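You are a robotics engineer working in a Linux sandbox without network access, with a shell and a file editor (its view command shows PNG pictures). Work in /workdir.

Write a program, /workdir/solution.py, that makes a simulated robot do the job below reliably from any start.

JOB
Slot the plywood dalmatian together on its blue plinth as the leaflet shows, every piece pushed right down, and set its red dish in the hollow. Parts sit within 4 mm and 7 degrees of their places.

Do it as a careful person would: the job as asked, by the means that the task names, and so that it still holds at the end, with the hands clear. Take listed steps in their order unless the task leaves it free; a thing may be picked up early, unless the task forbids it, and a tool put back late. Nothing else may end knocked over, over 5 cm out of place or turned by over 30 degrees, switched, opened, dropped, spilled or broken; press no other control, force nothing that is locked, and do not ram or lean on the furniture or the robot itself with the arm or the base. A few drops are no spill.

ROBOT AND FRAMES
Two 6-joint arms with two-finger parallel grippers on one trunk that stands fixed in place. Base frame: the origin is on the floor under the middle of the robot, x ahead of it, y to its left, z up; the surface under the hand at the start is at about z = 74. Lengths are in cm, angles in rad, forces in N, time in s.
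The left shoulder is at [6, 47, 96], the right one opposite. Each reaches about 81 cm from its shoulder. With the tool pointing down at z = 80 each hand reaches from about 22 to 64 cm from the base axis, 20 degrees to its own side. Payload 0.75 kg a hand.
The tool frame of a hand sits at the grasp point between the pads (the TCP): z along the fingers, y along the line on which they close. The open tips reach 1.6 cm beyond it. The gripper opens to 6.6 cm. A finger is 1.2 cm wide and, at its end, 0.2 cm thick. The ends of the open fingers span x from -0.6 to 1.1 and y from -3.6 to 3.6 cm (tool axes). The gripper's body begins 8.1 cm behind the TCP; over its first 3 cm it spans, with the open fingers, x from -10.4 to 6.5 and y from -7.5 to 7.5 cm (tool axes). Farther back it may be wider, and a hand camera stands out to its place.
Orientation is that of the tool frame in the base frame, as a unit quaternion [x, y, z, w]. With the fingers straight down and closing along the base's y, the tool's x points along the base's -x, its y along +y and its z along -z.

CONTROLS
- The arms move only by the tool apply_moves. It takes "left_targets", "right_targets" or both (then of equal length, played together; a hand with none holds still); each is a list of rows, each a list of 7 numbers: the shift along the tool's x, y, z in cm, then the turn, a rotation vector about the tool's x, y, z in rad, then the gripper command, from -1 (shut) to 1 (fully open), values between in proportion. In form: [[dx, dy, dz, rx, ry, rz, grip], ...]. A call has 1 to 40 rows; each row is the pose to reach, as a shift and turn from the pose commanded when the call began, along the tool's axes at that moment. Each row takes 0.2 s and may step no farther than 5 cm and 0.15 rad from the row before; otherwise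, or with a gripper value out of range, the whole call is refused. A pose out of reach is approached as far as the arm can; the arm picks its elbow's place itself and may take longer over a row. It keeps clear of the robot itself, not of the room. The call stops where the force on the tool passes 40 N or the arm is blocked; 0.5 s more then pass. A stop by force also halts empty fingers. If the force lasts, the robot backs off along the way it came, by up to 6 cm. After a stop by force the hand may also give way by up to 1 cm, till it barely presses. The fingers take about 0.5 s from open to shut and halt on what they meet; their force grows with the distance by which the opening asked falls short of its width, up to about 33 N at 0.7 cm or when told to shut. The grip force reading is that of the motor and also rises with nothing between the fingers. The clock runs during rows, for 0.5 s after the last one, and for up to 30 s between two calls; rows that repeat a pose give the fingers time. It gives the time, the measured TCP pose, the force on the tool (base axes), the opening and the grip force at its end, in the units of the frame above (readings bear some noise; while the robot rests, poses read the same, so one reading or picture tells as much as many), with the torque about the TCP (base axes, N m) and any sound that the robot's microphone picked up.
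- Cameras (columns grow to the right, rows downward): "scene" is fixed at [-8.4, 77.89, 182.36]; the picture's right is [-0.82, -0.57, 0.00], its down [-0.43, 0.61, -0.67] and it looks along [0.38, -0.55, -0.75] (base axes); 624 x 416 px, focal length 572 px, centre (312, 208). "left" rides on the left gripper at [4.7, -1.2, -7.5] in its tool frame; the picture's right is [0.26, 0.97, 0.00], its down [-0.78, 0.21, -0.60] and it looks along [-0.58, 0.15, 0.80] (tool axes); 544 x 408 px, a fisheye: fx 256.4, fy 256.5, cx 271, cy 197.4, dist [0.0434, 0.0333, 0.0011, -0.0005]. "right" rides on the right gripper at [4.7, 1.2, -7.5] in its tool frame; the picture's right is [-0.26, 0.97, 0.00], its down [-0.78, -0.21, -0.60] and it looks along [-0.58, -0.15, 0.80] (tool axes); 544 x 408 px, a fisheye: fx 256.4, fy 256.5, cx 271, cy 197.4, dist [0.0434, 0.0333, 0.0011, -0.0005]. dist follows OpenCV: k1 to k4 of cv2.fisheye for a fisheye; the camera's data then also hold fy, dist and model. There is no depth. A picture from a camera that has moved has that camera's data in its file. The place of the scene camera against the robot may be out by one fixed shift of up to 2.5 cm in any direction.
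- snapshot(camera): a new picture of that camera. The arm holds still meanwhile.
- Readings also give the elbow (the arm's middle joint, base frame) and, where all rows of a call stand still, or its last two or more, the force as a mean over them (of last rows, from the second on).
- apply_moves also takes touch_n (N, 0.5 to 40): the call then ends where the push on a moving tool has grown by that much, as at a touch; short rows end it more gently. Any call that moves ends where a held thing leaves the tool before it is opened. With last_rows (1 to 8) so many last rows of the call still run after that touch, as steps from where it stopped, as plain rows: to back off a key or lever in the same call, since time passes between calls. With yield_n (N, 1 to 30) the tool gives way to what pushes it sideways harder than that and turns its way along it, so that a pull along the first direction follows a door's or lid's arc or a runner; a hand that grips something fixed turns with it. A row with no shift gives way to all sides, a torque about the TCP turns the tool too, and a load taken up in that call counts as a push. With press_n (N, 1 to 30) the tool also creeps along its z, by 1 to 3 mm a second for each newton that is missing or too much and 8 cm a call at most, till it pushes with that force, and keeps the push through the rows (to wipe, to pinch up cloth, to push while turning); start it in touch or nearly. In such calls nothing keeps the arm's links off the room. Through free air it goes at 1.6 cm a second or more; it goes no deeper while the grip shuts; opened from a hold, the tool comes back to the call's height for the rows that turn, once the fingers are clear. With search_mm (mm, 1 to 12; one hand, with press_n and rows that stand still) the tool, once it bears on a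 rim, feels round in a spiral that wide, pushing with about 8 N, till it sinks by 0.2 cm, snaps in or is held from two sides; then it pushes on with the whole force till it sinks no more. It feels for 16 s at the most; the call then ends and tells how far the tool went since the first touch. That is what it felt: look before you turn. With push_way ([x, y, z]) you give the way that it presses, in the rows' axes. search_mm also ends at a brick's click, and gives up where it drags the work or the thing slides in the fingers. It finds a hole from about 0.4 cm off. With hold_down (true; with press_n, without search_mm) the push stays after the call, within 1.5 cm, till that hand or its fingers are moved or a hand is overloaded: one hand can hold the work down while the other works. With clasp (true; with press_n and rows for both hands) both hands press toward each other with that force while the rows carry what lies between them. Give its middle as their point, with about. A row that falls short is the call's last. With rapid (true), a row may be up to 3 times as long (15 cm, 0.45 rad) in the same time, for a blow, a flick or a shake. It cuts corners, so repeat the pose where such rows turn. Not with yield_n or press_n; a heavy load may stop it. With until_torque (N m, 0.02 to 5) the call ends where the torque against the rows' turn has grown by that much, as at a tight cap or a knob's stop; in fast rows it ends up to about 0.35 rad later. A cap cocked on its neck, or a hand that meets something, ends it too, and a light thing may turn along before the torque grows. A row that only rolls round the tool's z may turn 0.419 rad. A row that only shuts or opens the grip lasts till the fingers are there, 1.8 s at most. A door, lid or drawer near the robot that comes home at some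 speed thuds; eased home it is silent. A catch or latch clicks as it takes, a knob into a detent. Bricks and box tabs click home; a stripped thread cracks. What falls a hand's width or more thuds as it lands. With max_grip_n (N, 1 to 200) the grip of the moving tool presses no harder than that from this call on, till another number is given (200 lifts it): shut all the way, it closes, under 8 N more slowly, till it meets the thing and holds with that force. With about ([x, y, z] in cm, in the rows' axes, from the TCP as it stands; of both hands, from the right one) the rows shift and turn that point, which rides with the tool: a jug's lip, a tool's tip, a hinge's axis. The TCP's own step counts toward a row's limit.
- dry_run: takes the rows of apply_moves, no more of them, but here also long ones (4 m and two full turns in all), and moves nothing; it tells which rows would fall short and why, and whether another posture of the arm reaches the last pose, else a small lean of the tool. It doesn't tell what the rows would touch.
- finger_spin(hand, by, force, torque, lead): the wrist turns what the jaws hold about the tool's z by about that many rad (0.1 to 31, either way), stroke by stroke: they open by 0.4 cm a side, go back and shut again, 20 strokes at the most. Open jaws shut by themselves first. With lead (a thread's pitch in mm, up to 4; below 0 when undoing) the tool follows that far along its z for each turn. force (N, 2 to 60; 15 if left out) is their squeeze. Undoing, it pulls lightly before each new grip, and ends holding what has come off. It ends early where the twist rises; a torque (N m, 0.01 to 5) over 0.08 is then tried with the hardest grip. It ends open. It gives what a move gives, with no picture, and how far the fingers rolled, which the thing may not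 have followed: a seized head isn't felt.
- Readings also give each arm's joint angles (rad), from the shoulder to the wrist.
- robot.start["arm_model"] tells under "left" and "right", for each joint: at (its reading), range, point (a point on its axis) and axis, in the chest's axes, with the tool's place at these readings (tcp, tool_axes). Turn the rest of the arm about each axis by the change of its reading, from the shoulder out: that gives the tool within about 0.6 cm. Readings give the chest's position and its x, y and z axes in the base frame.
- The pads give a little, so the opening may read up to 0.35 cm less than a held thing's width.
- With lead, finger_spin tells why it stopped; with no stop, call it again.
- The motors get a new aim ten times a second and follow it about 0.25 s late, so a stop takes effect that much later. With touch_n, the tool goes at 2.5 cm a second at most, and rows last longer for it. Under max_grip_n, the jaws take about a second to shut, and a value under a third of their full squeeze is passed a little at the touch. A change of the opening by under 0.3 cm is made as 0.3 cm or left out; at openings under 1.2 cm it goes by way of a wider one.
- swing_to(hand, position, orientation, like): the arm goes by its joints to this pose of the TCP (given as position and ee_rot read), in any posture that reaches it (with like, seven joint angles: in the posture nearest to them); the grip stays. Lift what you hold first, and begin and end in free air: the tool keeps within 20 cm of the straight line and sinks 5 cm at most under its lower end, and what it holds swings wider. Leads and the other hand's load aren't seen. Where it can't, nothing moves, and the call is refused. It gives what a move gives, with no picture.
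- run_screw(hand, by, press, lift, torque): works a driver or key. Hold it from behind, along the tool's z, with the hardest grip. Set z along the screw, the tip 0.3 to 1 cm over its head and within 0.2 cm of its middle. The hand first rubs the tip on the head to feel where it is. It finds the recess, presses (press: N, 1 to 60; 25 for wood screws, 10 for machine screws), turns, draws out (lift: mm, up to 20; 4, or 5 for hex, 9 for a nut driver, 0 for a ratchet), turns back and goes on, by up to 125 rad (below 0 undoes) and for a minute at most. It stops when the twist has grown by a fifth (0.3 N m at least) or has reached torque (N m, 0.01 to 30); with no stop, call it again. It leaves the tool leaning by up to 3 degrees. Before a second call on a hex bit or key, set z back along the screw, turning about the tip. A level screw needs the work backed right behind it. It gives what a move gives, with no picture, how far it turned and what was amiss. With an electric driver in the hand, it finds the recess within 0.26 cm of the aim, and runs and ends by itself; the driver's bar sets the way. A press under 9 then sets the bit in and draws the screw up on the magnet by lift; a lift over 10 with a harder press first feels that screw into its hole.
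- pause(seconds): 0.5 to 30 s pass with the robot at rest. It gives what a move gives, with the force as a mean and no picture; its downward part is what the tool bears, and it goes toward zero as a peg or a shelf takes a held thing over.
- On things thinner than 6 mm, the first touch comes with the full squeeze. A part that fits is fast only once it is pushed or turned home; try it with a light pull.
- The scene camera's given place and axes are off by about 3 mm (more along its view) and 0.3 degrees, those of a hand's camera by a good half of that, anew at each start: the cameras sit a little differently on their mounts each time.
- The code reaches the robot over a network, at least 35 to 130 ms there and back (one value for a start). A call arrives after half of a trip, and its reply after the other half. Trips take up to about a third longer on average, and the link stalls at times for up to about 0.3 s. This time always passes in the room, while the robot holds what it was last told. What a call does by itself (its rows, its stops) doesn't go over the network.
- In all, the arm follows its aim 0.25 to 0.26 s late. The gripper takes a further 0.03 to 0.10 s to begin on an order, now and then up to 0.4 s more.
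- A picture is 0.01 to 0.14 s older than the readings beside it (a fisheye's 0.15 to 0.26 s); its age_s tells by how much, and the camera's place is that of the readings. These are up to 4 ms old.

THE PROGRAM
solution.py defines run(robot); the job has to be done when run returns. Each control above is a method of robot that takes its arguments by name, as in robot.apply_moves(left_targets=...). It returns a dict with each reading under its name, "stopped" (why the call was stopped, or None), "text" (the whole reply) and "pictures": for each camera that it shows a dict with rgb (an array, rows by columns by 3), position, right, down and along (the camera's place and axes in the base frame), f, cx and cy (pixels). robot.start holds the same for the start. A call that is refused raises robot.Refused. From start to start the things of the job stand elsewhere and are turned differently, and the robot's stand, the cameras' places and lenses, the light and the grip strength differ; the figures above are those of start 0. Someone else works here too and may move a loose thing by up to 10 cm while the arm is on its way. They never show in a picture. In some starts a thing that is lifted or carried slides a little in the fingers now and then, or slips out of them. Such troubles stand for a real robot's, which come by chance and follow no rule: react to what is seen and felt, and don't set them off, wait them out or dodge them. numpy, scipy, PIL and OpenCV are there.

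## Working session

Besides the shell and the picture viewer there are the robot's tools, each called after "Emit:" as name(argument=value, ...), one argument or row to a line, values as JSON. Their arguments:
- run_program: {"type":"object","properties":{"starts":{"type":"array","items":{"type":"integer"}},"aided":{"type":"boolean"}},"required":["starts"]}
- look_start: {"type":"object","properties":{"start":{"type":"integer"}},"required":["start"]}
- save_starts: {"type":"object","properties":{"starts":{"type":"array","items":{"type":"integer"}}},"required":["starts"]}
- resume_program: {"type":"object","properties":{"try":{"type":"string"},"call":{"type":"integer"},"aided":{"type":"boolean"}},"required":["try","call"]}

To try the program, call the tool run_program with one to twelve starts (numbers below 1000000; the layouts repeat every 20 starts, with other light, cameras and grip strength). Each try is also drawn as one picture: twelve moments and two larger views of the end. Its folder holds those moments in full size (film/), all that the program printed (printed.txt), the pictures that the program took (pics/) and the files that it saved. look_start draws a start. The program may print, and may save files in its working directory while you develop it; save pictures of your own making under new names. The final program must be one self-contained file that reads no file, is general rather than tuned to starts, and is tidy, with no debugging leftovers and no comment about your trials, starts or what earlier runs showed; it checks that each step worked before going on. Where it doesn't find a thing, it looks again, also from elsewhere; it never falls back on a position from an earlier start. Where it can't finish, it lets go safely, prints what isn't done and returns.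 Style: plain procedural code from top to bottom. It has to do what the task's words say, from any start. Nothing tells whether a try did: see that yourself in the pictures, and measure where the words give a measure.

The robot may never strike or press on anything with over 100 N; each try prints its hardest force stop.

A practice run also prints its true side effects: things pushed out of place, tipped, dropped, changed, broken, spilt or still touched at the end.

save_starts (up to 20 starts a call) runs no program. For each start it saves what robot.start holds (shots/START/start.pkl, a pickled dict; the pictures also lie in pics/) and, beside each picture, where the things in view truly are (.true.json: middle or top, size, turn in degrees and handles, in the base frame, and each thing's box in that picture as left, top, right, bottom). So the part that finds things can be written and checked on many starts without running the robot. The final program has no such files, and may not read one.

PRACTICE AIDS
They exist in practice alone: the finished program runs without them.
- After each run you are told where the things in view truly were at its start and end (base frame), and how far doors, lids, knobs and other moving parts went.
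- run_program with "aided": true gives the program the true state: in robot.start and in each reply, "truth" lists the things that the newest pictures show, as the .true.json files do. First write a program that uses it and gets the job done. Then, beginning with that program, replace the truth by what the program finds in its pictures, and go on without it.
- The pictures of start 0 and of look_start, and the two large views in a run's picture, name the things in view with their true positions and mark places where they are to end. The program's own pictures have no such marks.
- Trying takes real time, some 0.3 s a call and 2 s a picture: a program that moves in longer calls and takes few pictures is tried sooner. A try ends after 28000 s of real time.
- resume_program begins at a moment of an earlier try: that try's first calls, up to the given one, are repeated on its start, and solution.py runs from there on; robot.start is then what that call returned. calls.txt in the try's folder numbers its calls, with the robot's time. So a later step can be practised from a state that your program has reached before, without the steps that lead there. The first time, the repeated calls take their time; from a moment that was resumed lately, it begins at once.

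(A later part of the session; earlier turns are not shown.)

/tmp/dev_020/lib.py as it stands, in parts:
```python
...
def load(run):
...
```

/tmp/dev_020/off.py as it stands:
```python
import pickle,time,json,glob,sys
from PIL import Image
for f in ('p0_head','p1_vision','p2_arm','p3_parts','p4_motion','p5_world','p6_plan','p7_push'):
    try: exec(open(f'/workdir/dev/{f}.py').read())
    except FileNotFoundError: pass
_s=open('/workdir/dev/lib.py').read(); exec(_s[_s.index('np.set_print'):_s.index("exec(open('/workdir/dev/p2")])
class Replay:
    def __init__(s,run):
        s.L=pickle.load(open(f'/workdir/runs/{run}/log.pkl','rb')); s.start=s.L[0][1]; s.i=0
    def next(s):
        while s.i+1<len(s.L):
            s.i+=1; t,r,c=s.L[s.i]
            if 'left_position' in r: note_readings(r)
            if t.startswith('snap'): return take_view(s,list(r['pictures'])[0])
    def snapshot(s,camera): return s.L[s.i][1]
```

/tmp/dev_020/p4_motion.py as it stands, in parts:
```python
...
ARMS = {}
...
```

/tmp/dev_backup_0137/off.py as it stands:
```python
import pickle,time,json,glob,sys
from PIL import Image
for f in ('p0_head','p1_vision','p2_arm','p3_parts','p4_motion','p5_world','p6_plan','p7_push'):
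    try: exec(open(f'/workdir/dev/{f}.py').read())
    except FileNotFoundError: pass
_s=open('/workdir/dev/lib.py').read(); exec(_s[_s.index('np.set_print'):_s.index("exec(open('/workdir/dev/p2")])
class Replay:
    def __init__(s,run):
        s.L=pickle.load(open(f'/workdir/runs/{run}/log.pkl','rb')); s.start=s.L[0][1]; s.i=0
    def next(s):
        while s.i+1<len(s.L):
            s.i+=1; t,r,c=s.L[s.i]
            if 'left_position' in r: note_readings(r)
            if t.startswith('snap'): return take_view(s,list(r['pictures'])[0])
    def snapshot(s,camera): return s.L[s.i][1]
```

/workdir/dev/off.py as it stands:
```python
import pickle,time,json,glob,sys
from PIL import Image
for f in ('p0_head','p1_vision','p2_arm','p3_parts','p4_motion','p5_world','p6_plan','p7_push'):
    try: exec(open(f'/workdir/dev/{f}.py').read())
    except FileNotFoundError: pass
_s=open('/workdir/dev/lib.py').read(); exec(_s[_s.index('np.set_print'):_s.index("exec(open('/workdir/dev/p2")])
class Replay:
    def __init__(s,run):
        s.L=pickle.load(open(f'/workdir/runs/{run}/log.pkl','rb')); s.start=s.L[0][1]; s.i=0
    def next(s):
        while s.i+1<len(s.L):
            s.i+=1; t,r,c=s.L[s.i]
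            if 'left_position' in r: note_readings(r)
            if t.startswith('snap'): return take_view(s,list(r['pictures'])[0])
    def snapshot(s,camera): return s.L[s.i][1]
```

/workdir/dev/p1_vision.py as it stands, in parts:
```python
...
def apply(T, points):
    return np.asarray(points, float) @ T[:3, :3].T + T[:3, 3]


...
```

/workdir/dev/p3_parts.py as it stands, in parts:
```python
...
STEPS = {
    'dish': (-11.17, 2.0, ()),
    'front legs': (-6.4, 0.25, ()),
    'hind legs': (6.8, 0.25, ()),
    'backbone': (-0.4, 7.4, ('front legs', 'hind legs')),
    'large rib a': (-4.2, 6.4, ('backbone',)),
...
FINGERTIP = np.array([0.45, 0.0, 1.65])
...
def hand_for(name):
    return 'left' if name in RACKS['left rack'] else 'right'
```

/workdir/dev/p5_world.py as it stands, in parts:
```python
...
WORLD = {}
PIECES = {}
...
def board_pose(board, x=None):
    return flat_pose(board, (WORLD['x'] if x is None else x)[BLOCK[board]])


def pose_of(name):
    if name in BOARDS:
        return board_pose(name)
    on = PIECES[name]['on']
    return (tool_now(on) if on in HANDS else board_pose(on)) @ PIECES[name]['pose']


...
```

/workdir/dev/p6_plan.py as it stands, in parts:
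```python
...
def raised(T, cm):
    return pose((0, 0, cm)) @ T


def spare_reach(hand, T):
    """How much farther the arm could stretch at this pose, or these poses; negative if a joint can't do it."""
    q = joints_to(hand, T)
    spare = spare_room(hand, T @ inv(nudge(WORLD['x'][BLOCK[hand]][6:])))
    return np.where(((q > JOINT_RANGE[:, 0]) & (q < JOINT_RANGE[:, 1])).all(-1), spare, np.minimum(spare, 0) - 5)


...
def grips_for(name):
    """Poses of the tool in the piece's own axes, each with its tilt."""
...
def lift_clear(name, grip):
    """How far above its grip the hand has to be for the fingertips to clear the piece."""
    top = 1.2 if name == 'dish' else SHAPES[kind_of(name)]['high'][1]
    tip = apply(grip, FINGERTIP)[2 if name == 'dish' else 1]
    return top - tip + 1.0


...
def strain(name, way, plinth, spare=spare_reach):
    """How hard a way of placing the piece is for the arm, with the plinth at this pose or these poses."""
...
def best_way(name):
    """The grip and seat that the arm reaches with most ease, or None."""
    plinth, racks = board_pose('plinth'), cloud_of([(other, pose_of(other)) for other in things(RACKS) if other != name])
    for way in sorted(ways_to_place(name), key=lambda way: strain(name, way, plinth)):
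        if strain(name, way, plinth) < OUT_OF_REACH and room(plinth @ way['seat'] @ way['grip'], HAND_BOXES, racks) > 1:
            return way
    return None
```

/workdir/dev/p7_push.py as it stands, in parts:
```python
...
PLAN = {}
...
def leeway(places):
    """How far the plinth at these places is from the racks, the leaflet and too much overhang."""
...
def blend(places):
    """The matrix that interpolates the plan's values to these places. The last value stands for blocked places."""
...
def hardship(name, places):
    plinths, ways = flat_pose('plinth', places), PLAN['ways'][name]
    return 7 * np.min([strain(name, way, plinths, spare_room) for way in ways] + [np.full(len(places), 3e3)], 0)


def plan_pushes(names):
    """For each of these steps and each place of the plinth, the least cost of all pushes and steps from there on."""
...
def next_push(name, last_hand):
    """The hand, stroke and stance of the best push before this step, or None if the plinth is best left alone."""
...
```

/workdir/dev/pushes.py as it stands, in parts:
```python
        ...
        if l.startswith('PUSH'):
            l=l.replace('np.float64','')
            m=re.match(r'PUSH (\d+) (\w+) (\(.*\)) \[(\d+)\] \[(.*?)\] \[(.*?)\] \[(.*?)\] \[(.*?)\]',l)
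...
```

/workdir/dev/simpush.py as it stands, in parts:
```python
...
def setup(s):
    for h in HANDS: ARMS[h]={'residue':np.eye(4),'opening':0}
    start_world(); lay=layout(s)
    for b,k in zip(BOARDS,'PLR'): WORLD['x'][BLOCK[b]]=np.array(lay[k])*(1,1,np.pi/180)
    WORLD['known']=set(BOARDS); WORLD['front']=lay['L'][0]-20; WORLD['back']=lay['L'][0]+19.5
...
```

```bash
cd /workdir; grep -E "#####|PUSH|FIND|FOUND|survey|=====|FAILED|None" runs/021_start12/debug.txt | sed 's/np.float64//g' | cut -c1-200 | head -70; cat dev/simpush.py
```

```text
survey [[ 52.96   3.17 211.92]
##### dish 18
PUSH 33 right ((0, 6.5, 90), (7.5)) [8] [ 53.11   3.3  212.19] [-0.  -7.5  0. ] [-0.14 -7.61  0.37] [1.33]
PUSH 48 left ((7, -6.5, -90), (3.0)) [0] [ 49.13   9.92 212.68] [-0.22  2.99  8.6 ] [-0.43  3.07 10.41] [2.38]
PUSH 58 left ((4.5, -6.5, -90), (1.5)) [0] [ 51.17   7.52 223.  ] [-0.04  1.5   2.97] [-0.09  1.74  3.27] [2.91]
PUSH 68 left ((13.3, -6.5, -90), (1.5)) [0] [ 52.45   6.29 226.35] [-0.08  1.5   6.4 ] [-0.16  1.78  7.51] [1.24]
PUSH 78 left ((13.3, -6.5, -90), (1.5)) [0] [ 53.92   5.14 233.77] [-0.08  1.5   6.4 ] [-0.11  1.83  7.46] [-0.05]
PUSH 99 right ((10, 6.5, 90), (6.0)) [24] [ 55.57   4.13 241.5 ] [ -1.14  -5.85 -22.05] [ -2.14  -5.93 -23.56] [1.93]
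PUSH 109 left ((4.5, -6.5, -90), (1.5)) [0] [ 51.41   8.74 217.88] [-0.04  1.5   2.97] [-0.17  1.79  4.04] [2.89]
PUSH 122 left ((-15, 0, 180), (4.5)) [23] [ 52.75   7.41 221.67] [ 4.5 -0.   0. ] [ 4.12  0.29 -0.37] [3.8]
PUSH 139 right ((-2, 6.5, 90), (3.0)) [8] [ 49.97   4.4  221.57] [ 0.07 -3.    2.75] [ 0.06 -2.65  2.9 ] [2.4]
PUSH 149 right ((13.3, -6.5, -90), (1.5)) [1] [ 48.28   6.42 224.65] [-0.08  1.5   6.4 ] [-0.26  1.92  8.61] [1.52]
PUSH 162 left ((-15, -2.6, 180), (1.5)) [22] [ 49.8    5.19 233.12] [1.5  0.02 1.4 ] [0.71 0.03 0.45] [1.43]
PUSH 173 left ((-15, -2.6, 180), (3.0)) [23] [ 49.32   4.62 233.25] [3.   0.07 2.79] [2.69 0.17 1.61] [1.06]
PUSH 187 right ((0, 6.5, 90), (1.5)) [21] [ 47.99   2.23 235.12] [-0.  -1.5  0. ] [-0.06 -0.06 -0.42] [0.98]
PUSH 199 right ((2, 6.5, 90), (3.0)) [21] [ 47.92   2.34 234.69] [-0.07 -3.   -2.75] [-0.15 -1.63 -1.97] [1.91]
PUSH 219 left ((-15, -5.2, 180), (6.0)) [4] [ 46.64   3.35 232.7 ] [ 5.97  0.55 10.6 ] [7.54 0.56 9.21] [-0.78]
PUSH 231 right ((15, 5.2, 0), (3.0)) [0] [ 42.58  -3.03 242.17] [-3.   -0.14  5.3 ] [-3.54 -0.08  5.85] [0.7]
PUSH 246 left ((-13.3, 6.5, 90), (4.5)) [23] [ 44.25   0.17 248.01] [ 0.75 -4.42 19.19] [ 0.11 -2.43  9.27] [1.3]
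PUSH 258 left ((-4.5, 6.5, 90), (1.5)) [23] [ 42.03   0.94 257.28] [ 0.04 -1.5   2.97] [-0.13 -0.69  2.32] [1.43]
PUSH 268 left ((-15, -2.6, 180), (3.0)) [0] [ 41.36   0.98 259.95] [3.   0.07 2.79] [3.64 0.27 3.19] [0.6]
PUSH 279 left ((-10, 6.5, 90), (1.5)) [7] [ 41.04  -2.77 262.86] [ 0.07 -1.5   5.51] [-0.04 -1.22  5.51] [0.96]
===== dish (30, 17.6, array([-0.08, -0.43,  1.95])) 563.40 280
  dog None #290
FIND plinth [ 39.86  -2.54 268.39]
FOUND #292 [ 39.55  -2.76 268.12]
  dog None #296
FIND plinth [ 39.5   -2.67 268.1 ]
FOUND #298 [ 39.54  -2.76 268.05]
  dog None #302
FIND plinth [ 39.47  -2.71 268.04]
FOUND #304 [ 39.49  -2.76 268.08]
===== dish (30, 19.1, array([ 0.08, -0.43,  1.95])) 656.10 316
  dog None #325
FIND plinth [ 39.52  -2.77 268.09]
FOUND #327 [ 39.52  -2.81 268.01]
  dog None #344
FIND plinth [ 39.47  -2.73 268.05]
FOUND #346 [ 39.52  -2.8  267.99]
  dog None #363
FIND plinth [ 39.5   -2.69 268.02]
FOUND #365 [ 39.48  -2.77 268.05]
===== dish (30, 17.7, array([-0.08, -0.43,  1.95])) 775.00 378
##### front legs 398
PUSH 411 right ((15, -5.2, 0), (4.5)) [6] [ 39.47  -2.7  268.02] [-4.49  0.31 -7.95] [-4.88  0.47 -8.69] [0.43]
===== front legs (25, 3.8, array([-0.59,  9.49,  0.  ])) 836.80 412
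##### hind legs 439
===== hind legs (25, 3.6, array([-0.59,  9.49,  0.  ])) 894.30 440
##### backbone 466
===== backbone None 949.40 467
FAILED backbone right rack
exec(open('/workdir/dev/off.py').read())
import os; os.chdir('/workdir'); sys.path.insert(0,'/workdir/dev')
from feas import layout
def setup(s):
    for h in HANDS: ARMS[h]={'residue':np.eye(4),'opening':0}
    start_world(); lay=layout(s)
    for b,k in zip(BOARDS,'PLR'): WORLD['x'][BLOCK[b]]=np.array(lay[k])*(1,1,np.pi/180)
    WORLD['known']=set(BOARDS); WORLD['front']=lay['L'][0]-20; WORLD['back']=lay['L'][0]+19.5
if __name__=='__main__':
  rng=np.random.default_rng(0); ims=[]
  for s in map(int,sys.argv[1:]):
    setup(s); t=time.time()
    plan_pushes(list(STEPS)); t1=time.time(); v0=blend(WORLD['x'][None,24:27])@PLAN['before']['dish']
    hand=None; P=WORLD['x'][24:27].copy(); o=[]
    im=np.full((300,400,3),255,np.uint8); px=lambda p:np.round(np.c_[200-(p[:,1]-5)*4,300-(p[:,0]-10)*4]).astype(np.int32)
    def box(T,k,c,w=1): cv2.polylines(im,[px(apply(T,np.c_[SHAPES[k]['outline'],np.zeros(4)]))],True,c,w); cv2.circle(im,tuple(px(apply(T,[(-11,-3,0)]))[0]),2,c,-1)
    for r in RACKS: box(board_pose(r),'rack',(150,100,0),2)
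    for x in (WORLD['front'],WORLD['back']): cv2.polylines(im,[px(np.array([(x,-50),(x,60)]))],False,(0,150,0))
    box(board_pose('plinth'),'plinth',(255,0,0),2); l0=leeway(P[None])[0]; worst=9
    st={}
    for name in STEPS:
      for n in range(30):
        r=next_push(name,hand)
        if r is None: break
        hand,stroke,stance=r; P=WORLD['x'][24:27]; path=stroke_path(P,stroke,stance)
        sl=slide_of(stroke[0],stroke[1]+0.15+0.3*rng.normal())*(1+rng.normal(size=3)*[0,0,.1])+rng.normal(size=3)*[.04,.04,.003]*stroke[1]; WORLD['x'][24:27]=shifted(P,sl); worst=min(worst,leeway(WORLD['x'][None,24:27])[0])
        o.append((f'[{name}]' if n==0 and name!='dish' else '')+f'{hand[0]}{stroke[1]:g}'); box(board_pose('plinth'),'plinth',(180,180,180)); cv2.polylines(im,[px(np.array([apply(T,FINGERTIP) for T in path]))],False,(255,0,255) if hand=='left' else (0,0,0),2)
      B=board_pose('plinth'); w=best_way(name)
      st[name]=w and round(float(min(w['reach'],spare_reach(hand_for(name),B@raised(w['seat']@w['grip'],JOINTS[kind_of(name)][1][0]+1.2)))),1)
      if n: box(B,'plinth',(0,0,255),2)
    cv2.putText(im,str(s),(5,20),0,.7,(0,0,0),2); ims.append(im)
    print(s,f'{t1-t:.0f}+{time.time()-t1:.0f}s',v0.round(),'lee',round(l0,1),round(worst,1),len(o),' '.join(o),WORLD['x'][24:27]*[1,1,57.3],sorted(st.items(),key=lambda i:i[1] or -1)[:3],flush=True)
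  montage(ims,5)
```

```bash
cd /workdir; cat > /tmp/a.py <<'E'
exec(open('/workdir/dev/off.py').read())
A,W,P=pickle.load(open('/workdir/runs/021_start12/state_466.pkl','rb'))
ARMS.update(A); WORLD.update(W); PIECES.update(P)
print(WORLD['x'][24:].reshape(3,3)*[1,1,57.3],WORLD['front'],WORLD['back'], WORLD['x'][:24])
names=list(STEPS)[3:]
t=time.time(); plan_pushes(names); print(time.time()-t)
places=WORLD['x'][None,24:27]
print('lee',leeway(places))
for n in names: print(n,len(PLAN['ways'][n]),hardship(n,places),blend(places)@PLAN['before'][n],blend(places)@PLAN['after'][n], best_way(n) is not None)
for w in PLAN['ways']['backbone']: print(w['tilt'],w['grip'][:3,3],round(w['reach'],1),strain('backbone',w,board_pose('plinth')),strain('backbone',w,board_pose('plinth'),spare_room))
print(next_push('backbone','left'))
E
python3 /tmp/a.py 2>&1 | cut -c1-200 | head -80; cat dev/feas.py | head -30
```

```text
[[ 40.08   2.28 259.17]
 [ 53.73  36.73 270.69]
 [ 57.05 -24.48 268.45]] 34.0 72.5 [-0.03  0.    0.01  0.07 -0.02  0.01 -0.06  0.29 -0.62 -0.    0.01 -0.    0.01  0.01 -0.   -0.01 -0.04 -0.04  0.2  -0.01 -0.32  0.    0.   -0.  ]
9.702760219573975
lee [0.38]
backbone 0 [21000.] [21187.96] [187.96] False
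large rib a 36 [1.39] [187.96] [186.24] True
large rib b 36 [1.51] [186.24] [184.36] True
large rib c 40 [2.06] [184.36] [181.87] True
small rib a 40 [2.93] [181.87] [178.43] True
small rib b 38 [5.48] [178.43] [172.15] True
collar 28 [2820.94] [172.15] [104.28] False
rump 20 [20.96] [104.28] [81.54] True
tail 15 [3.3] [81.54] [77.88] True
head 11 [24.83] [77.88] [68.13] True
bone 28 [3455.69] [68.13] [3.03] False
ears 40 [1.38] [3.03] [1.34] True
None
import json,glob,numpy as np,sys
from scipy.optimize import differential_evolution
SH={'L':np.array([6,47,96.]),'R':np.array([6,-47,96.])}
def layout(s):
    T={}
    for f in glob.glob(f'shots/{s}/pics/*.true.json'):
        for t in json.load(open(f))['things']: T.setdefault(t['name'],t)
    P=T['blue dog plinth']; out={'P':(*P['centre'][:2],P['yaw'])}
    h=T['hind legs']; out['L']=(h['centre'][0]-7.5-0.8,h['centre'][1]-7.2,-90)
    b=T['backbone']; a=np.radians(b['yaw']); out['R']=(b['centre'][0]+8.3*np.sin(a),b['centre'][1]-8.3*np.cos(a),b['yaw'])
    return out
def rect(x,y,a,w,h):
    a=np.radians(a); R=np.array([[np.cos(a),-np.sin(a)],[np.sin(a),np.cos(a)]])
    return np.array([(-1,-1),(1,-1),(1,1),(-1,1)])*(w/2,h/2)@R.T+(x,y)
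def sep(A,B):
    best=-1e9
    for P,Q in((A,B),(B,A)):
        for i in range(4):
            e=P[(i+1)%4]-P[i]; n=np.array([e[1],-e[0]])/np.hypot(*e); best=max(best,((Q-P[i])@n).min())
    return best
# name, arm, dog u of centre, cross, rack (u,v), grips [(u, z in rack, z at hover)]
ST=[('front','L',-6.4,1,(1,8.3),[(1.3,85.7,88)]),('hind','L',6.8,1,(-7.2,8.3),[(1.3,85.7,88)]),
('back','R',-.4,0,(0,8.3),[(-7.3,81,93.3),(-2.7,78.8,91),(1.7,78.8,91),(6.2,78.8,91)]),
('rib1','L',-4.2,1,(-7.2,.8),[(1.5,80.7,93)]),('rib3','L',0.2,1,(8,.8),[(1.5,80.7,93)]),('rib5','L',4.6,1,(.8,.8),[(1.2,79.2,91.5)]),
('collar','R',-8.8,1,(8.4,.8),[(1.2,79.8,94.5)]),('rump','L',9,1,(8.2,8.3),[(1,80.2,91.5)]),
('tail','R',9.5,0,(2.2,.8),[(.8,80.5,93.7)]),('head','R',-10.7,0,(-6.2,.8),[(.3,81,98.3),(-3.2,79.6,96.9)]),
('bone','R',-13,1,(-6.2,-6.7),[(2,77.6,96.5)]),('ears','L',-9.2,1,(-7.2,-6.7),[(1.5,78.8,99)])]
def margins(lay,P,TM,detail=False):
    out=[];tau=np.radians(np.linspace(-TM,TM,15))
    a=np.radians(P[2]); U=np.array([np.cos(a),np.sin(a),0]); Vv=np.array([-U[1],U[0],0]); Z=np.array([0,0,1.])
```

View /workdir/shots/12/pics/000_scene.png

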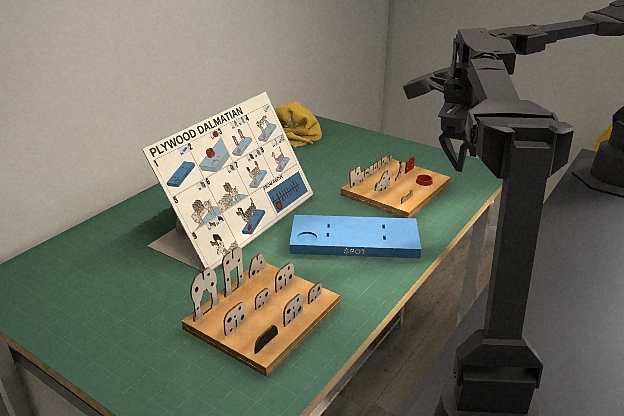

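```bash
cd /workdir; cat > /tmp/a.py <<'E'
exec(open('/workdir/dev/simpush.py').read().split("if __name__")[0])
def best(n):
    h=hand_for(n); out=[]
    for grip,tilt in grips_for(n):
        T=pose_of(n)@grip
        out.append((round(float(min(spare_reach(h,T),spare_reach(h,raised(T,lift_clear(n,grip))))),1),tilt,np.round(apply(grip,FINGERTIP)[:2],1).tolist()))
    return max(out)
for s in range(20):
    setup(s)
    r={n:best(n) for n in STEPS}
    print(s,WORLD['x'][24:].reshape(3,3)[:,:2].round().tolist(),sorted(r.items(),key=lambda i:i[1][0])[:2])
A,W,P=pickle.load(open('/workdir/runs/021_start12/state_466.pkl','rb'))
ARMS.update(A); WORLD.update(W); PIECES.update(P)
print(best('backbone'), ARMS['right']['trail'].T, WORLD['x'][12:24])
E
python3 /tmp/a.py 2>&1 | cut -c1-220
```

```text
0 [[44.0, 4.0], [44.0, 36.0], [45.0, -26.0]] [('backbone', (12.3, 30, [5.5, 1.6])), ('rump', (12.9, 35, [-1.0, 3.1]))]
1 [[38.0, 12.0], [38.0, 42.0], [42.0, -19.0]] [('backbone', (12.9, 35, [5.5, 1.6])), ('head', (17.3, 40, [2.2, 3.8]))]
2 [[50.0, 0.0], [48.0, 32.0], [49.0, -31.0]] [('backbone', (7.4, 25, [5.5, 1.6])), ('rump', (7.4, 35, [-1.0, 3.1]))]
3 [[42.0, 1.0], [38.0, 32.0], [39.0, -29.0]] [('rump', (16.5, 35, [-1.0, 3.1])), ('backbone', (18.4, 20, [5.5, 1.6]))]
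4 [[48.0, 12.0], [44.0, 42.0], [47.0, -21.0]] [('backbone', (7.0, 25, [5.5, 1.6])), ('head', (13.0, 40, [2.2, 3.8]))]
5 [[43.0, 3.0], [44.0, 36.0], [44.0, -26.0]] [('rump', (12.9, 35, [-1.0, 3.1])), ('backbone', (13.0, 25, [5.5, 1.6]))]
6 [[42.0, 2.0], [44.0, 36.0], [46.0, -26.0]] [('backbone', (10.6, 30, [5.5, 1.6])), ('rump', (12.9, 35, [-1.0, 3.1]))]
7 [[44.0, 5.0], [44.0, 36.0], [46.0, -28.0]] [('rump', (12.9, 35, [-1.0, 3.1])), ('hind legs', (13.2, 25, [-0.3, 7.8]))]
8 [[39.0, 10.0], [38.0, 42.0], [42.0, -21.0]] [('backbone', (15.2, 35, [5.5, 1.6])), ('hind legs', (17.9, 15, [0.3, 7.8]))]
9 [[36.0, 9.0], [38.0, 42.0], [41.0, -22.0]] [('backbone', (16.1, 30, [5.5, 1.6])), ('hind legs', (17.9, 15, [0.3, 7.8]))]
10 [[43.0, 6.0], [44.0, 42.0], [44.0, -20.0]] [('backbone', (11.7, 30, [5.5, 1.6])), ('hind legs', (13.1, 20, [0.3, 7.8]))]
11 [[46.0, 15.0], [44.0, 46.0], [44.0, -16.0]] [('backbone', (10.0, 35, [5.5, 1.6])), ('front legs', (13.1, 15, [-0.3, 7.8]))]
12 [[53.0, 3.0], [54.0, 36.0], [56.0, -25.0]] [('backbone', (1.0, 30, [5.5, 1.6])), ('rump', (3.3, 35, [-1.0, 3.1]))]
13 [[39.0, 9.0], [38.0, 42.0], [40.0, -22.0]] [('backbone', (14.1, 30, [5.5, 1.6])), ('hind legs', (17.9, 15, [0.3, 7.8]))]
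14 [[42.0, 6.0], [44.0, 36.0], [45.0, -25.0]] [('backbone', (10.9, 25, [5.5, 1.6])), ('rump', (12.9, 35, [-1.0, 3.1]))]
15 [[42.0, 16.0], [38.0, 46.0], [39.0, -15.0]] [('backbone', (12.1, 35, [5.5, 1.6])), ('head', (16.7, 40, [2.2, 3.8]))]
16 [[49.0, -4.0], [48.0, 32.0], [49.0, -32.0]] [('rump', (7.4, 35, [-1.0, 3.1])), ('hind legs', (8.8, 40, [-0.3, 7.8]))]
17 [[50.0, 9.0], [48.0, 42.0], [49.0, -22.0]] [('hind legs', (8.3, 15, [0.3, 7.8])), ('front legs', (8.7, 35, [-0.3, 7.8]))]
18 [[37.0, 9.0], [39.0, 42.0], [39.0, -20.0]] [('backbone', (13.9, 25, [5.5, 1.6])), ('hind legs', (17.4, 20, [0.3, 7.8]))]
19 [[44.0, 10.0], [48.0, 42.0], [49.0, -20.0]] [('backbone', (6.1, 35, [5.5, 1.6])), ('hind legs', (8.3, 15, [0.3, 7.8]))]
(-0.0, 30, [5.5, 1.6]) [[-0.01 -0.01  0.01  0.   -0.   -0.01]
 [ 0.01  0.01  0.01  0.01  0.01  0.01]] [ 0.01  0.01 -0.   -0.01 -0.04 -0.04  0.2  -0.01 -0.32  0.    0.   -0.  ]
```

```bash
cd /workdir; cat > dev/twist.py <<'E'
# changes of yaw/tilt of seated pieces relative to the plinth
import pickle,glob,sys,numpy as np,re
for d in sorted(glob.glob(f'/workdir/runs/{sys.argv[1]}_*')):
    L=pickle.load(open(d+'/log.pkl','rb'))
    steps=[(int(l.split()[-1]),' '.join(l.split()[1:-1])) for l in open(d+'/debug.txt') if l.startswith('#####')]
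    last={}; out=[]
    for i,(t,r,c) in enumerate(L):
        T=r.get('truth') or []
        P=[x for x in T if 'plinth' in x['name']]
        if not P: continue
        P=P[0]; a=np.radians(P['yaw']); R=np.array([[np.cos(a),np.sin(a)],[-np.sin(a),np.cos(a)]])
        for x in T:
            if 'rib' not in x['name']: continue
            u,v=R@(np.array(x['centre'][:2])-P['centre'][:2])
            if abs(v)<1 and abs(u)<8 and x['centre'][2]<85.5:
                k=round((u+4.2)/2.2); y=(x['yaw']-P['yaw'])%180-90
                if k in last and abs(y-last[k])>=2.5: out.append(f"#{i}[{[n for j,n in steps if j<i][-1]}] rib{k} {last[k]:.0f}->{y:.0f} w{r.get('left_gripper_width')}"); last[k]=y
                last.setdefault(k,y)
    print(d.split('_')[-1],{k:round(v) for k,v in last.items()},out[:8])
E
python3 dev/twist.py 021 | cut -c1-420
cat > /tmp/a.py <<'E'
import glob,re,collections,numpy as np
D=collections.defaultdict(list); Pl=collections.defaultdict(list); Rk=collections.defaultdict(list); H=collections.defaultdict(list)
for d in glob.glob('/workdir/runs/02[01]_*'):
    for l in open(d+'/debug.txt'):
        if l.startswith('#####'): name=' '.join(l.split()[1:-1]); name=name[:-2] if 'rib' in name else name
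        if l.startswith('  dog #'):
            v=eval(l[l.rindex('['):]); D[name]+=[min(v)] if v else []
        m=re.match(r'(placed|rack) #\d+ \[.*?\]\] ([\d.]+)',l)
        if m: (Pl if m[1]=='placed' else Rk)[name].append(float(m[2]))
        m=re.match(r'  held #\d+ \[.*?\]\] \d ([\d.]+)',l)
        if m: H[name].append(float(m[1]))
for n in H: print(f'{n:12}',*[f"{t} {np.percentile(X[n],[0,5,25,50]).round(2) if X[n] else ''}" for t,X in (('recv',D),('placed',Pl),('rack',Rk),('held',H))])
E
python3 /tmp/a.py
```

```text
start0 {0: 0, 1: -1, 2: -1, 3: 0, 4: 0} ['#332[large rib c] rib2 0->-4 w1.38', '#359[small rib a] rib2 -4->-1 w1.38', '#388[small rib b] rib0 0->3 w0.32', '#526[ears] rib0 3->0 w2.4']
start10 {0: 3, 1: 0, 2: 0, 3: 1, 4: 0} ['#598[collar] rib0 0->3 w2.38']
start12 {} []
start13 {0: 5, 1: 1, 2: 1, 3: 1, 4: 0} ['#394[large rib b] rib0 1->5 w1.38', '#566[rump] rib0 5->2 w0.29', '#566[rump] rib1 1->-2 w0.29', '#566[rump] rib2 1->-2 w0.29', '#567[rump] rib3 1->-2 w0.29', '#569[rump] rib0 2->5 w0.29', '#569[rump] rib3 -2->1 w0.29', '#569[rump] rib1 -2->1 w0.29']
start14 {0: 0, 1: 0, 2: 5, 3: 0, 4: 0} ['#289[small rib a] rib2 1->4 w1.41', '#360[rump] rib2 4->1 w0.3', '#363[rump] rib2 1->5 w0.3']
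start16 {0: 0, 1: 1, 2: 1, 3: 0, 4: 0} []
start18 {0: -1, 1: 1, 2: -1, 3: 0, 4: -1} []
start4 {0: 0, 1: 1, 2: 7, 3: 0, 4: 1} ['#383[small rib a] rib2 0->7 w1.38']
start6 {0: 0, 1: 1, 2: 1, 3: 0, 4: 0} []
start7 {0: 0, 1: 1, 2: 1, 3: 1, 4: 1} []
start8 {0: -1, 1: 0, 2: 0, 3: 0, 4: 0} ['#248[large rib a] rib0 -1->-5 w1.38', '#257[large rib a] rib0 -5->-1 w0.29']
start9 {0: -1, 1: 0, 2: -1, 3: -1, 4: 0} ['#658[rump] rib4 0->-3 w0.29', '#660[rump] rib4 -3->0 w0.29']
dish         recv  placed [0.13 0.15 0.2  0.8 ] rack [0.03 0.14 0.36 0.84] held [0.5  0.5  0.5  0.72]
front legs   recv  placed [0.77 0.83 0.9  0.92] rack [0.78 0.8  0.88 0.92] held [0.56 0.69 0.86 0.9 ]
hind legs    recv  placed [0.83 0.88 0.92 0.93] rack [0.26 0.31 0.47 0.71] held [0.72 0.78 0.86 0.9 ]
backbone     recv [0. 0. 0. 0.] placed [0.69 0.73 0.8  0.91] rack [0.71 0.77 0.87 0.88] held [0.5  0.78 0.87 0.95]
large rib    recv [0.75 0.82 0.88 0.92] placed [0.84 0.86 0.95 0.97] rack [0.86 0.87 0.94 0.95] held [0.5  0.67 0.88 0.92]
small rib    recv [0.77 0.8  0.86 0.89] placed [0.81 0.82 0.9  0.93] rack [0.8  0.83 0.87 0.91] held [0.5  0.59 0.82 0.9 ]
collar       recv [0.73 0.83 0.88 0.92] placed [0.79 0.82 0.87 0.92] rack [0.67 0.72 0.74 0.8 ] held [0.5  0.55 0.79 0.88]
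rump         recv [0.89 0.91 0.94 0.95] placed [0.03 0.03 0.48 0.91] rack [0.1  0.12 0.82 0.89] held [0.55 0.78 0.87 0.91]
tail         recv [0.84 0.88 0.93 0.95] placed [0.06 0.1  0.74 0.8 ] rack [0.45 0.45 0.53 0.62] held [0.56 0.66 0.75 0.82]
head         recv [0.73 0.81 0.9  0.94] placed [0.51 0.65 0.84 0.86] rack [0.89 0.89 0.92 0.92] held [0.72 0.83 0.87 0.9 ]
bone         recv [0.67 0.73 0.8  0.87] placed [0.   0.01 0.06 0.26] rack [0.07 0.11 0.3  0.42] held [0.5  0.52 0.67 0.82]
ears         recv [0.02 0.03 0.69 0.84] placed [0.   0.02 0.05 0.93] rack [0.02 0.03 0.8  0.89] held [0.5  0.5  0.81 0.9 ]
```

```bash
cd /workdir; cat > /tmp/a.py <<'E'
import glob,re,collections,numpy as np
np.set_printoptions(precision=2,suppress=True,linewidth=200)
rows=[]
for d in glob.glob('/workdir/runs/021_*'):
    Ls=open(d+'/debug.txt').read().split('\n'); seq=[]
    for l in Ls:
        if l.startswith('#####'): name=' '.join(l.split()[1:-1]); name=name[:-2] if 'rib' in name else name
        m=re.match(r'down ([-\d.]+) \[\[(.*?)\]\] (\[.*\])',l)
        if m: seq.append((float(m[1]),np.array(m[2].split(),float).reshape(-1,3),eval(m[3])))
        elif seq and not l.startswith('  held'):
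            miss=l.startswith('MISS')
            for k,(t,o,f) in enumerate(seq):
                lag=o[:,2].max()-t
                if lag>0.25 and name not in('dish','backbone'):
                    caught=miss and o[:,2].max()<seq[-1][1][:,2].max()+0.25
                    rows.append((caught,lag,np.abs(o[:,:2]).max(),f[2],np.hypot(*f[:2]),k==len(seq)-1,o[:,2].max()))
            seq=[]
R=np.array(rows,float)
for c in (0,1):
    X=R[(R[:,0]==c)&(R[:,6]>0.8)]; print('caught',c,len(X))
    for j,n in ((1,'lag'),(2,'lat'),(3,'fz'),(4,'fxy')): print('  ',n,np.percentile(X[:,j],[0,10,25,50,75,90,97,100]))
print(R[R[:,0]==1][:,1:])
E
python3 /tmp/a.py;  awk '/##### head/{f=1} /##### bone/{f=0} f' runs/021_start10/debug.txt | cut -c1-200
```

```text
caught 0 100
   lag [0.26 0.28 0.31 0.37 0.47 0.58 0.75 0.86]
   lat [0.   0.04 0.06 0.1  0.15 0.28 0.36 0.66]
   fz [-0.2   1.29  1.77  2.1   2.5   5.23  9.7  14.4 ]
   fxy [0.32 0.58 0.9  1.3  2.14 3.27 4.8  8.2 ]
caught 1 30
   lag [0.27 0.45 0.68 0.82 0.91 0.92 0.94 0.96]
   lat [0.01 0.13 0.22 0.32 0.43 0.53 0.59 0.64]
   fz [ 1.2   3.17  5.9   6.95  8.05  9.7  10.68 11.2 ]
   fxy [0.54 1.05 1.4  2.24 3.63 5.04 7.64 9.45]
[[ 0.33  0.22  5.6   0.91  0.    1.08]
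 [ 0.91  0.44 10.6   4.54  1.    1.09]
 [ 0.65  0.45  5.9   4.34  0.    0.9 ]
 [ 0.91  0.46  3.2   9.45  0.    0.91]
 [ 0.82  0.53  7.4   7.37  1.    0.82]
 [ 0.32  0.13  1.2   2.3   0.    3.85]
 [ 0.82  0.45  6.5   3.55  0.    3.77]
 [ 0.81  0.4   7.    4.75  0.    3.73]
 [ 0.89  0.38  6.8   2.26  1.    3.72]
 [ 0.53  0.16  2.9   1.06  0.    2.06]
 [ 0.9   0.41  7.5   2.22  1.    2.06]
 [ 0.49  0.21  2.5   1.41  0.    1.75]
 [ 0.94  0.31  5.9   1.22  0.    1.74]
 [ 0.94  0.36  7.3   1.34  1.    1.74]
 [ 0.27  0.13  4.3   3.18  0.    1.67]
 [ 0.8   0.53  8.1   3.66  0.    1.57]
 [ 0.86  0.58  7.8   1.21  0.    1.56]
 [ 0.9   0.64  9.6   4.96  1.    1.56]
 [ 0.46  0.01  6.5   2.69  0.    1.99]
 [ 0.91  0.33 11.2   2.53  1.    2.  ]
 [ 0.78  0.24  9.4   1.4   0.    3.08]
 [ 0.9   0.22  8.1   1.43  1.    3.08]
 [ 0.81  0.25  6.9   0.54  0.    3.11]
 [ 0.92  0.41 10.6   2.3   1.    3.13]
 [ 0.78  0.19  6.8   1.97  0.    3.08]
 [ 0.91  0.29  8.5   1.9   1.    3.09]
 [ 0.8   0.3   7.    1.84  0.    3.1 ]
 [ 0.88  0.29  7.9   2.21  1.    3.08]
 [ 0.48  0.1   4.    5.69  0.    2.01]
 [ 0.96  0.35  6.3   0.73  1.    2.07]]
##### head 654
===== head (15, 5.2, array([0.31, 5.51, 0.  ])) 1134.00 655
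rack #656 [301/334 s5 d[0.06 0.05 0.03 0.31 0.21 0.61]] 0.91 False
at grip [ 0.06  0.   -0.29  0.13  0.28 -0.09]
opening 0.35
  held #660 [69/94 s0 d[0.03 0.02 0.09 0.27 1.17 0.29]] 1 0.72 [-0.06  0.01 -0.01  0.19  0.09 -0.24]
  held #662 [82/95 s0 d[0.03 0.02 0.09 0.22 1.24 0.31]] 1 0.85 [-0.02 -0.   -0.03 -0.06  0.04 -0.19]
  dog #662 [547/586 s2 d[0.03 0.03 0.04 0.74 1.28 0.6 ]] [[ 0.04 -0.01 -0.01]] [[ 0.09 -0.32  3.07]] [0.95]
  held #664 [84/95 s0 d[0.03 0.02 0.09 0.22 1.16 0.3 ]] 1 0.87 [-0.02  0.    0.01 -0.1  -0.02 -0.18]
  dog #664 [542/587 s2 d[0.03 0.03 0.04 0.74 1.25 0.6 ]] [[ 0.02  0.02 -0.01]] [[-0.08 -0.26  3.  ]] [0.94]
settled 2.95 [[-0.04  0.08  3.13]] 667
down 2.33 [[-0.09  0.09  2.48]] [1.3, 0.9, 2.3]
down 1.70 [[-0.    0.09  1.75]] [0.6, 2.3, 2.7]
  held #669 [89/106 s0 d[0.03 0.02 0.09 0.23 1.17 0.29]] 1 0.83 [-0.03  0.    0.   -0.11 -0.03 -0.29]
  dog #669 [476/509 s2 d[0.03 0.03 0.04 0.73 1.25 0.6 ]] [[ 0.03  0.05 -0.01]] [[-0.01  0.15  1.8 ]] [0.95]
settled 1.70 [[-0.04  0.1   1.8 ]] 670
down 0.85 [[0.2  0.26 1.6 ]] [0.0, 2.0, 9.8]
down 0.70 [[-0.15  0.34  1.28]] [0.3, 2.0, 9.1]
down 0.38 [[-0.25  0.35  1.  ]] [-1.9, 2.2, 9.4]
down 0.00 [[-0.27  0.29  0.5 ]] [-0.5, 3.0, 7.2]
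down -0.40 [[-0.2   0.45  0.41]] [-2.1, 1.5, 11.4]
press [[-0.24  0.54  0.31]] [-2.0, 2.6, 12.4]
relaxed [[-0.3   0.16  0.43]] [-4.9, -7.0, -0.8]
   refit head 0.51 1 0.59 [-0.05 -0.11 -0.04  0.47  0.37  0.79]
   refit head 0.51 3 0.59 [-0.11 -0.2  -0.1   1.3   0.55 -0.15]
placed #683 [734/877 s9 d[0.03 0.03 0.04 0.75 1.29 0.6 ]] 0.51 [ 0.06  0.02 -0.03  0.92 -0.53  0.11]
```

```bash
cd /workdir; head -c 1500 dev/t7.py; echo; echo ------; head -c 800 dev/t6.py; echo; grep -n "#####" runs/021_start10/debug.txt | head -3; grep -E "^(=====|MISS|opening|placed)" runs/021_start10/debug.txt | head -8 | cut -c1-150; sed -n 1,3p runs/021_start10/calls.txt | cut -c1-200; wc -l runs/021_start10/calls.txt; ls runs/021_start10 | head -30
```

```text
def main(robot):
    start_arms(robot.start); start_world()
    for h in HANDS: park(robot,h)
    rng=np.random.default_rng(1); out=[]
    for n in range(700):
        h=HANDS[n%2]; side=-SENSE[h]
        y=side*rng.uniform(-15,48); z=rng.choice([76,76,78,82,88,95,102])
        R=leaning((0,0,0),rng.uniform(0,360),rng.uniform(0,45))
        if n%3==0: R=R@pose(rotation=turn('z',rng.uniform(-180,180)))
        xs=np.arange(36,8,-0.8)
        Ts=[pose((x,y,z))@R for x in xs]
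        q=joints_for(h,np.array(Ts))
        ok=((q>JOINT_RANGE[:,0])&(q<JOINT_RANGE[:,1])).all(-1)&(spare_stretch(h,np.array(Ts))>1)
        if not ok[:10].all(): continue
        base=chain(h,ARMS[h]['command'])[0]
        mid=[chain(h,qq)[0] for qq in np.linspace(ARMS[h]['command'],q[0],6)[1:-1]]
        rows=[gap(base,T).tolist()+[-1 if n%4<2 else 1] for T in mid+Ts]
        try: r=robot.r.dry_run(**{h+'_targets':rows})
        except robot.Refused as e: DEBUG('refused',e); continue
        out.append((h,Ts,ok,n%4<2,r['text']))
        if n<12: DEBUG(r['text'][:900])
    pickle.dump(out,open('dry.pkl','wb'))

------

def main(robot):
    start_arms(robot.start); start_world(); survey(robot)
    V=[]
    for hand in HANDS:
        rack=hand+' rack'
        for u in (-7,0,7):
            for v in (9,2,-5):
                B=board_pose(rack); p=apply(B,(u,v,0)); p[2]=88 if v<9 else 90
                best=max((spare_reach(hand,leaning(p,b,t))-abs(b)/20-abs(t)/5,b,t) for b in (-60,-40,-20,0,20,40,60) for t in (0,-10,-20))
                T=leaning(p,best[1],best[2])
                if spare_reach(hand,T)<0: continue
                travel(robot,hand,T); view=take_view(robot,hand); r=register(view,rack)
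                DEBUG('back',view,r,best)
                if r: V.append((view['picture'],view['free'],r['camera'],{n:pose_of(n) for n in pieces_on(rack)}))
        park(robot,hand)
    pickle.dump(V,open('
4:##### dish 18
236:##### front legs 286
252:##### hind legs 307
===== dish (20, 15.0, array([0.02, 0.14, 2.  ])) 244.70 110
opening 4.25
MISS 0.66
MISS 0.75
MISS 0.72
MISS 0.78
MISS 0.71
MISS 0.80
1 6.0 s apply_moves
2 8.9 s apply_moves
3 9.0 s snapshot
725 runs/021_start10/calls.txt
calls.txt
debug.txt
film
film.png
fits.pkl
log.pkl
pics
printed.txt
solution.py
state_18.pkl
state_286.pkl
state_307.pkl
state_335.pkl
state_418.pkl
state_452.pkl
state_483.pkl
state_515.pkl
state_541.pkl
state_573.pkl
state_602.pkl
state_630.pkl
state_654.pkl
state_683.pkl
```

```bash
cd /workdir; grep -nE "NOTE|LOST|opening|at grip|held|=====" runs/020_start0/debug.txt | cut -c1-330 | head -30; cat dev/slides.py; python3 dev/slides.py 021 2>&1 | cut -c1-200 | head -40
```

```text
172:===== dish (20, 24.7, array([-0.02, -0.14,  2.05])) 535.00 260
174:at grip [ 0.12  0.14 -0.01 -0.12  0.58 -0.37]
175:opening 4.22
176:  held #267 [90/109 s0 d[0.05 0.02 0.11 0.64 1.   0.49]] 3 0.80 [ 0.1  -0.04  0.1   2.77 -0.13  0.09]
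177:NOTE 268 stopped in row 4 (right hand): the held thing left the tool; the commanded pose is now the measured one ['stopped in row 4 (right hand): the held thing left the tool; the commanded pose is now the measured one']
178:LOST dish 269 [ 37.7  -32.26  84.59]
183:===== dish (20, 24.8, array([-0.02, -0.14,  2.05])) 576.60 277
185:at grip [ 0.12 -0.1   0.03  0.6   0.26  0.26]
186:opening 4.16
187:  held #281 [78/104 s0 d[0.04 0.02 0.07 0.76 0.69 0.49]] 1 0.74 [ 0.09  0.01  0.06  1.37 -0.01  0.08]
188:NOTE 282 stopped in row 15 (right hand): the held thing left the tool; the commanded pose is now the measured one ['stopped in row 15 (right hand): the held thing left the tool; the commanded pose is now the measured one']
189:LOST dish 283 [ 35.71 -18.42  84.51]
195:===== dish (20, 20.6, array([0.02, 0.14, 2.05])) 608.10 293
204:===== dish (20, 24.9, array([-0.02, -0.14,  2.05])) 646.10 310
import pickle,glob,sys,numpy as np
from scipy.spatial.transform import Rotation as Rot
np.set_printoptions(precision=2,suppress=True,linewidth=200)
for d in sorted(sum([glob.glob(f'/workdir/runs/{a}_*') for a in sys.argv[1:]],[])):
    L=pickle.load(open(d+'/log.pkl','rb')); prev={}; n=0
    for i,(t,r,c) in enumerate(L):
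        if t!='apply_moves': continue
        for h in ('left','right'):
            if r[h+'_grasp_force']>10 and r[h+'_gripper_width']>0.15 and r.get('truth'):
                p=np.array(r[h+'_position']); R=Rot.from_quat(r[h+'_ee_rot']).as_matrix()
                x=min((x for x in r['truth'] if 'centre' in x and 'rack' not in x['name'] and 'plinth' not in x['name']),key=lambda x:np.linalg.norm(np.array(x['centre'])-p-R[:,2]*2.5))
                loc=R.T@(np.array(x['centre'])-p)
                if h in prev and prev[h][0]==x['name']:
                    dv=R@(loc-prev[h][1])
                    if abs(dv[2])>0.55 or abs(x['tilt']-prev[h][2])>6: print(d[14:],i,h,x['name'],'shift',dv,'tilt',prev[h][2],x['tilt'],'z',p[2],'moved',p-prev[h][3],r['clock'])
                else: n+=1
                prev[h]=(x['name'],loc,x['tilt'],p)
            else: prev.pop(h,None)
    print(d,n)
021_start0 204 right backbone shift [-0.02 -0.05 -1.43] tilt 1 2 z 81.13 moved [-0.08 -0.05  2.53] 444.3
021_start0 206 right backbone shift [ 0.02 -0.64 -0.51] tilt 2 9 z 94.08 moved [-11.93  20.17  12.95] 453.5
021_start0 456 right dog tail shift [-0.01 -0.79 -0.45] tilt 0 23 z 94.16 moved [-5.1  26.95 11.98] 902.7
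021_start0 457 right dog tail shift [-0.28 -0.33 -0.34] tilt 23 1 z 94.42 moved [-9.93 14.81  0.26] 908.2
021_start0 485 right dog head shift [ 0.19 -0.76 -0.43] tilt 1 19 z 99.65 moved [-10.46   9.52  17.03] 969.7
021_start0 486 right dog head shift [-0.48 -0.21 -0.15] tilt 19 0 z 98.37 moved [-4.54  1.8  -1.28] 972.7
/workdir/runs/021_start0 15
021_start10 214 right toy dog dish shift [ 0.02  0.22 -0.22] tilt 9 0 z 80.35 moved [-0.26  0.08  0.57] 379.9
021_start10 234 right toy dog dish shift [ 0.33 -0.2   0.49] tilt 1 21 z 102.6 moved [ 1.45 -9.   22.21] 409.4
021_start10 236 right toy dog dish shift [-0.23 -0.14 -0.7 ] tilt 21 4 z 81.35 moved [ -1.29   9.47 -21.25] 417.1
021_start10 316 left hind legs shift [ 0.04  0.54 -0.91] tilt 1 12 z 93.26 moved [ -1.09 -35.25   7.42] 550.0
021_start10 317 left hind legs shift [-0.48 -0.15 -0.18] tilt 12 1 z 87.61 moved [ -4.62 -10.55  -5.65] 554.0
021_start10 343 right backbone shift [ 0.06  0.08 -0.95] tilt 0 0 z 80.66 moved [-0.25 -0.38  1.95] 606.0
021_start10 427 left large rib shift [ 0.31  0.78 -0.83] tilt 1 12 z 93.79 moved [ -1.73 -32.67  11.69] 731.4
021_start10 428 left large rib shift [-0.43 -0.08 -0.27] tilt 12 0 z 93.54 moved [ -7.56 -13.23  -0.25] 735.3
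021_start10 460 left large rib shift [ 0.5  -0.01 -0.98] tilt 2 3 z 95.11 moved [ -6.92 -29.49  13.01] 790.5
/workdir/runs/021_start10 14
021_start12 291 right toy dog dish shift [-0.37  0.01  0.01] tilt 0 17 z 102.7 moved [ -6.95 -22.79  22.23] 602.7
021_start12 293 right toy dog dish shift [0.36 0.16 0.01] tilt 17 1 z 80.82 moved [  6.32  23.43 -21.88] 610.5
021_start12 297 right toy dog dish shift [-0.41  0.13  0.05] tilt 1 17 z 102.45 moved [ -6.97 -22.78  22.38] 620.8
021_start12 299 right toy dog dish shift [0.39 0.13 0.02] tilt 17 0 z 81.08 moved [  6.98  22.71 -21.37] 628.6
021_start12 303 right toy dog dish shift [-0.34  0.14 -0.02] tilt 0 17 z 102.42 moved [ -6.83 -22.53  22.24] 638.9
021_start12 305 right toy dog dish shift [-0.64  0.04  0.13] tilt 17 0 z 80.07 moved [ 21.25 -15.91 -22.35] 644.4
021_start12 326 right toy dog dish shift [-0.4   0.1   0.03] tilt 1 19 z 102.39 moved [ -6.3  -22.3   21.89] 680.5
021_start12 328 right toy dog dish shift [0.4  0.07 0.12] tilt 19 1 z 80.82 moved [  5.9   23.06 -21.57] 687.7
021_start12 347 right toy dog dish shift [ 0.42  0.21 -0.01] tilt 11 1 z 80.96 moved [  6.45  22.77 -22.14] 722.7
021_start12 356 right toy dog dish shift [ 0.04  0.05 -0.03] tilt 1 8 z 79.58 moved [-0.23 -0.05 -0.57] 735.5
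021_start12 422 left front legs shift [-0.29  0.13 -0.81] tilt 1 2 z 88.33 moved [-20.15 -28.35   2.94] 870.3
021_start12 448 left hind legs shift [-0.24 -0.06 -0.85] tilt 1 1 z 94.3 moved [-23.36 -48.8    8.6 ] 919.1
/workdir/runs/021_start12 5
021_start13 177 left front legs shift [-0.19  0.92 -0.18] tilt 1 14 z 103.96 moved [ -8.94 -30.82  17.29] 389.4
021_start13 178 left front legs shift [-0.5   0.38 -0.05] tilt 14 1 z 87.36 moved [-10.79 -11.17 -16.6 ] 394.8
021_start13 198 left hind legs shift [-0.3  0.7 -0.2] tilt 1 14 z 93.38 moved [  0.09 -36.06   6.58] 435.8
021_start13 199 left hind legs shift [-0.37  0.18 -0.  ] tilt 14 2 z 87.37 moved [ -6.62 -12.92  -6.01] 440.2
021_start13 345 left large rib shift [-0.22  0.89 -0.24] tilt 2 13 z 94.06 moved [ -1.14 -34.06  11.45] 666.5
021_start13 346 left large rib shift [-0.3   0.37 -0.1 ] tilt 13 1 z 92.96 moved [ -8.85 -13.97  -1.1 ] 670.5
021_start13 373 left large rib shift [-0.34  0.99 -0.18] tilt 2 19 z 93.45 moved [ -2.79 -20.77  10.92] 720.3
021_start13 374 left large rib shift [-0.43  0.46 -0.22] tilt 19 0 z 93.29 moved [ -5.08 -12.41  -0.16] 723.6
021_start13 444 left small rib shift [-0.37  0.92 -0.17] tilt 2 18 z 92.49 moved [  1.45 -24.69  11.2 ] 852.3
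021_start13 445 left small rib shift [-0.5   0.41 -0.18] tilt 18 0 z 91.7 moved [ -4.74 -15.48  -0.79] 855.5
```

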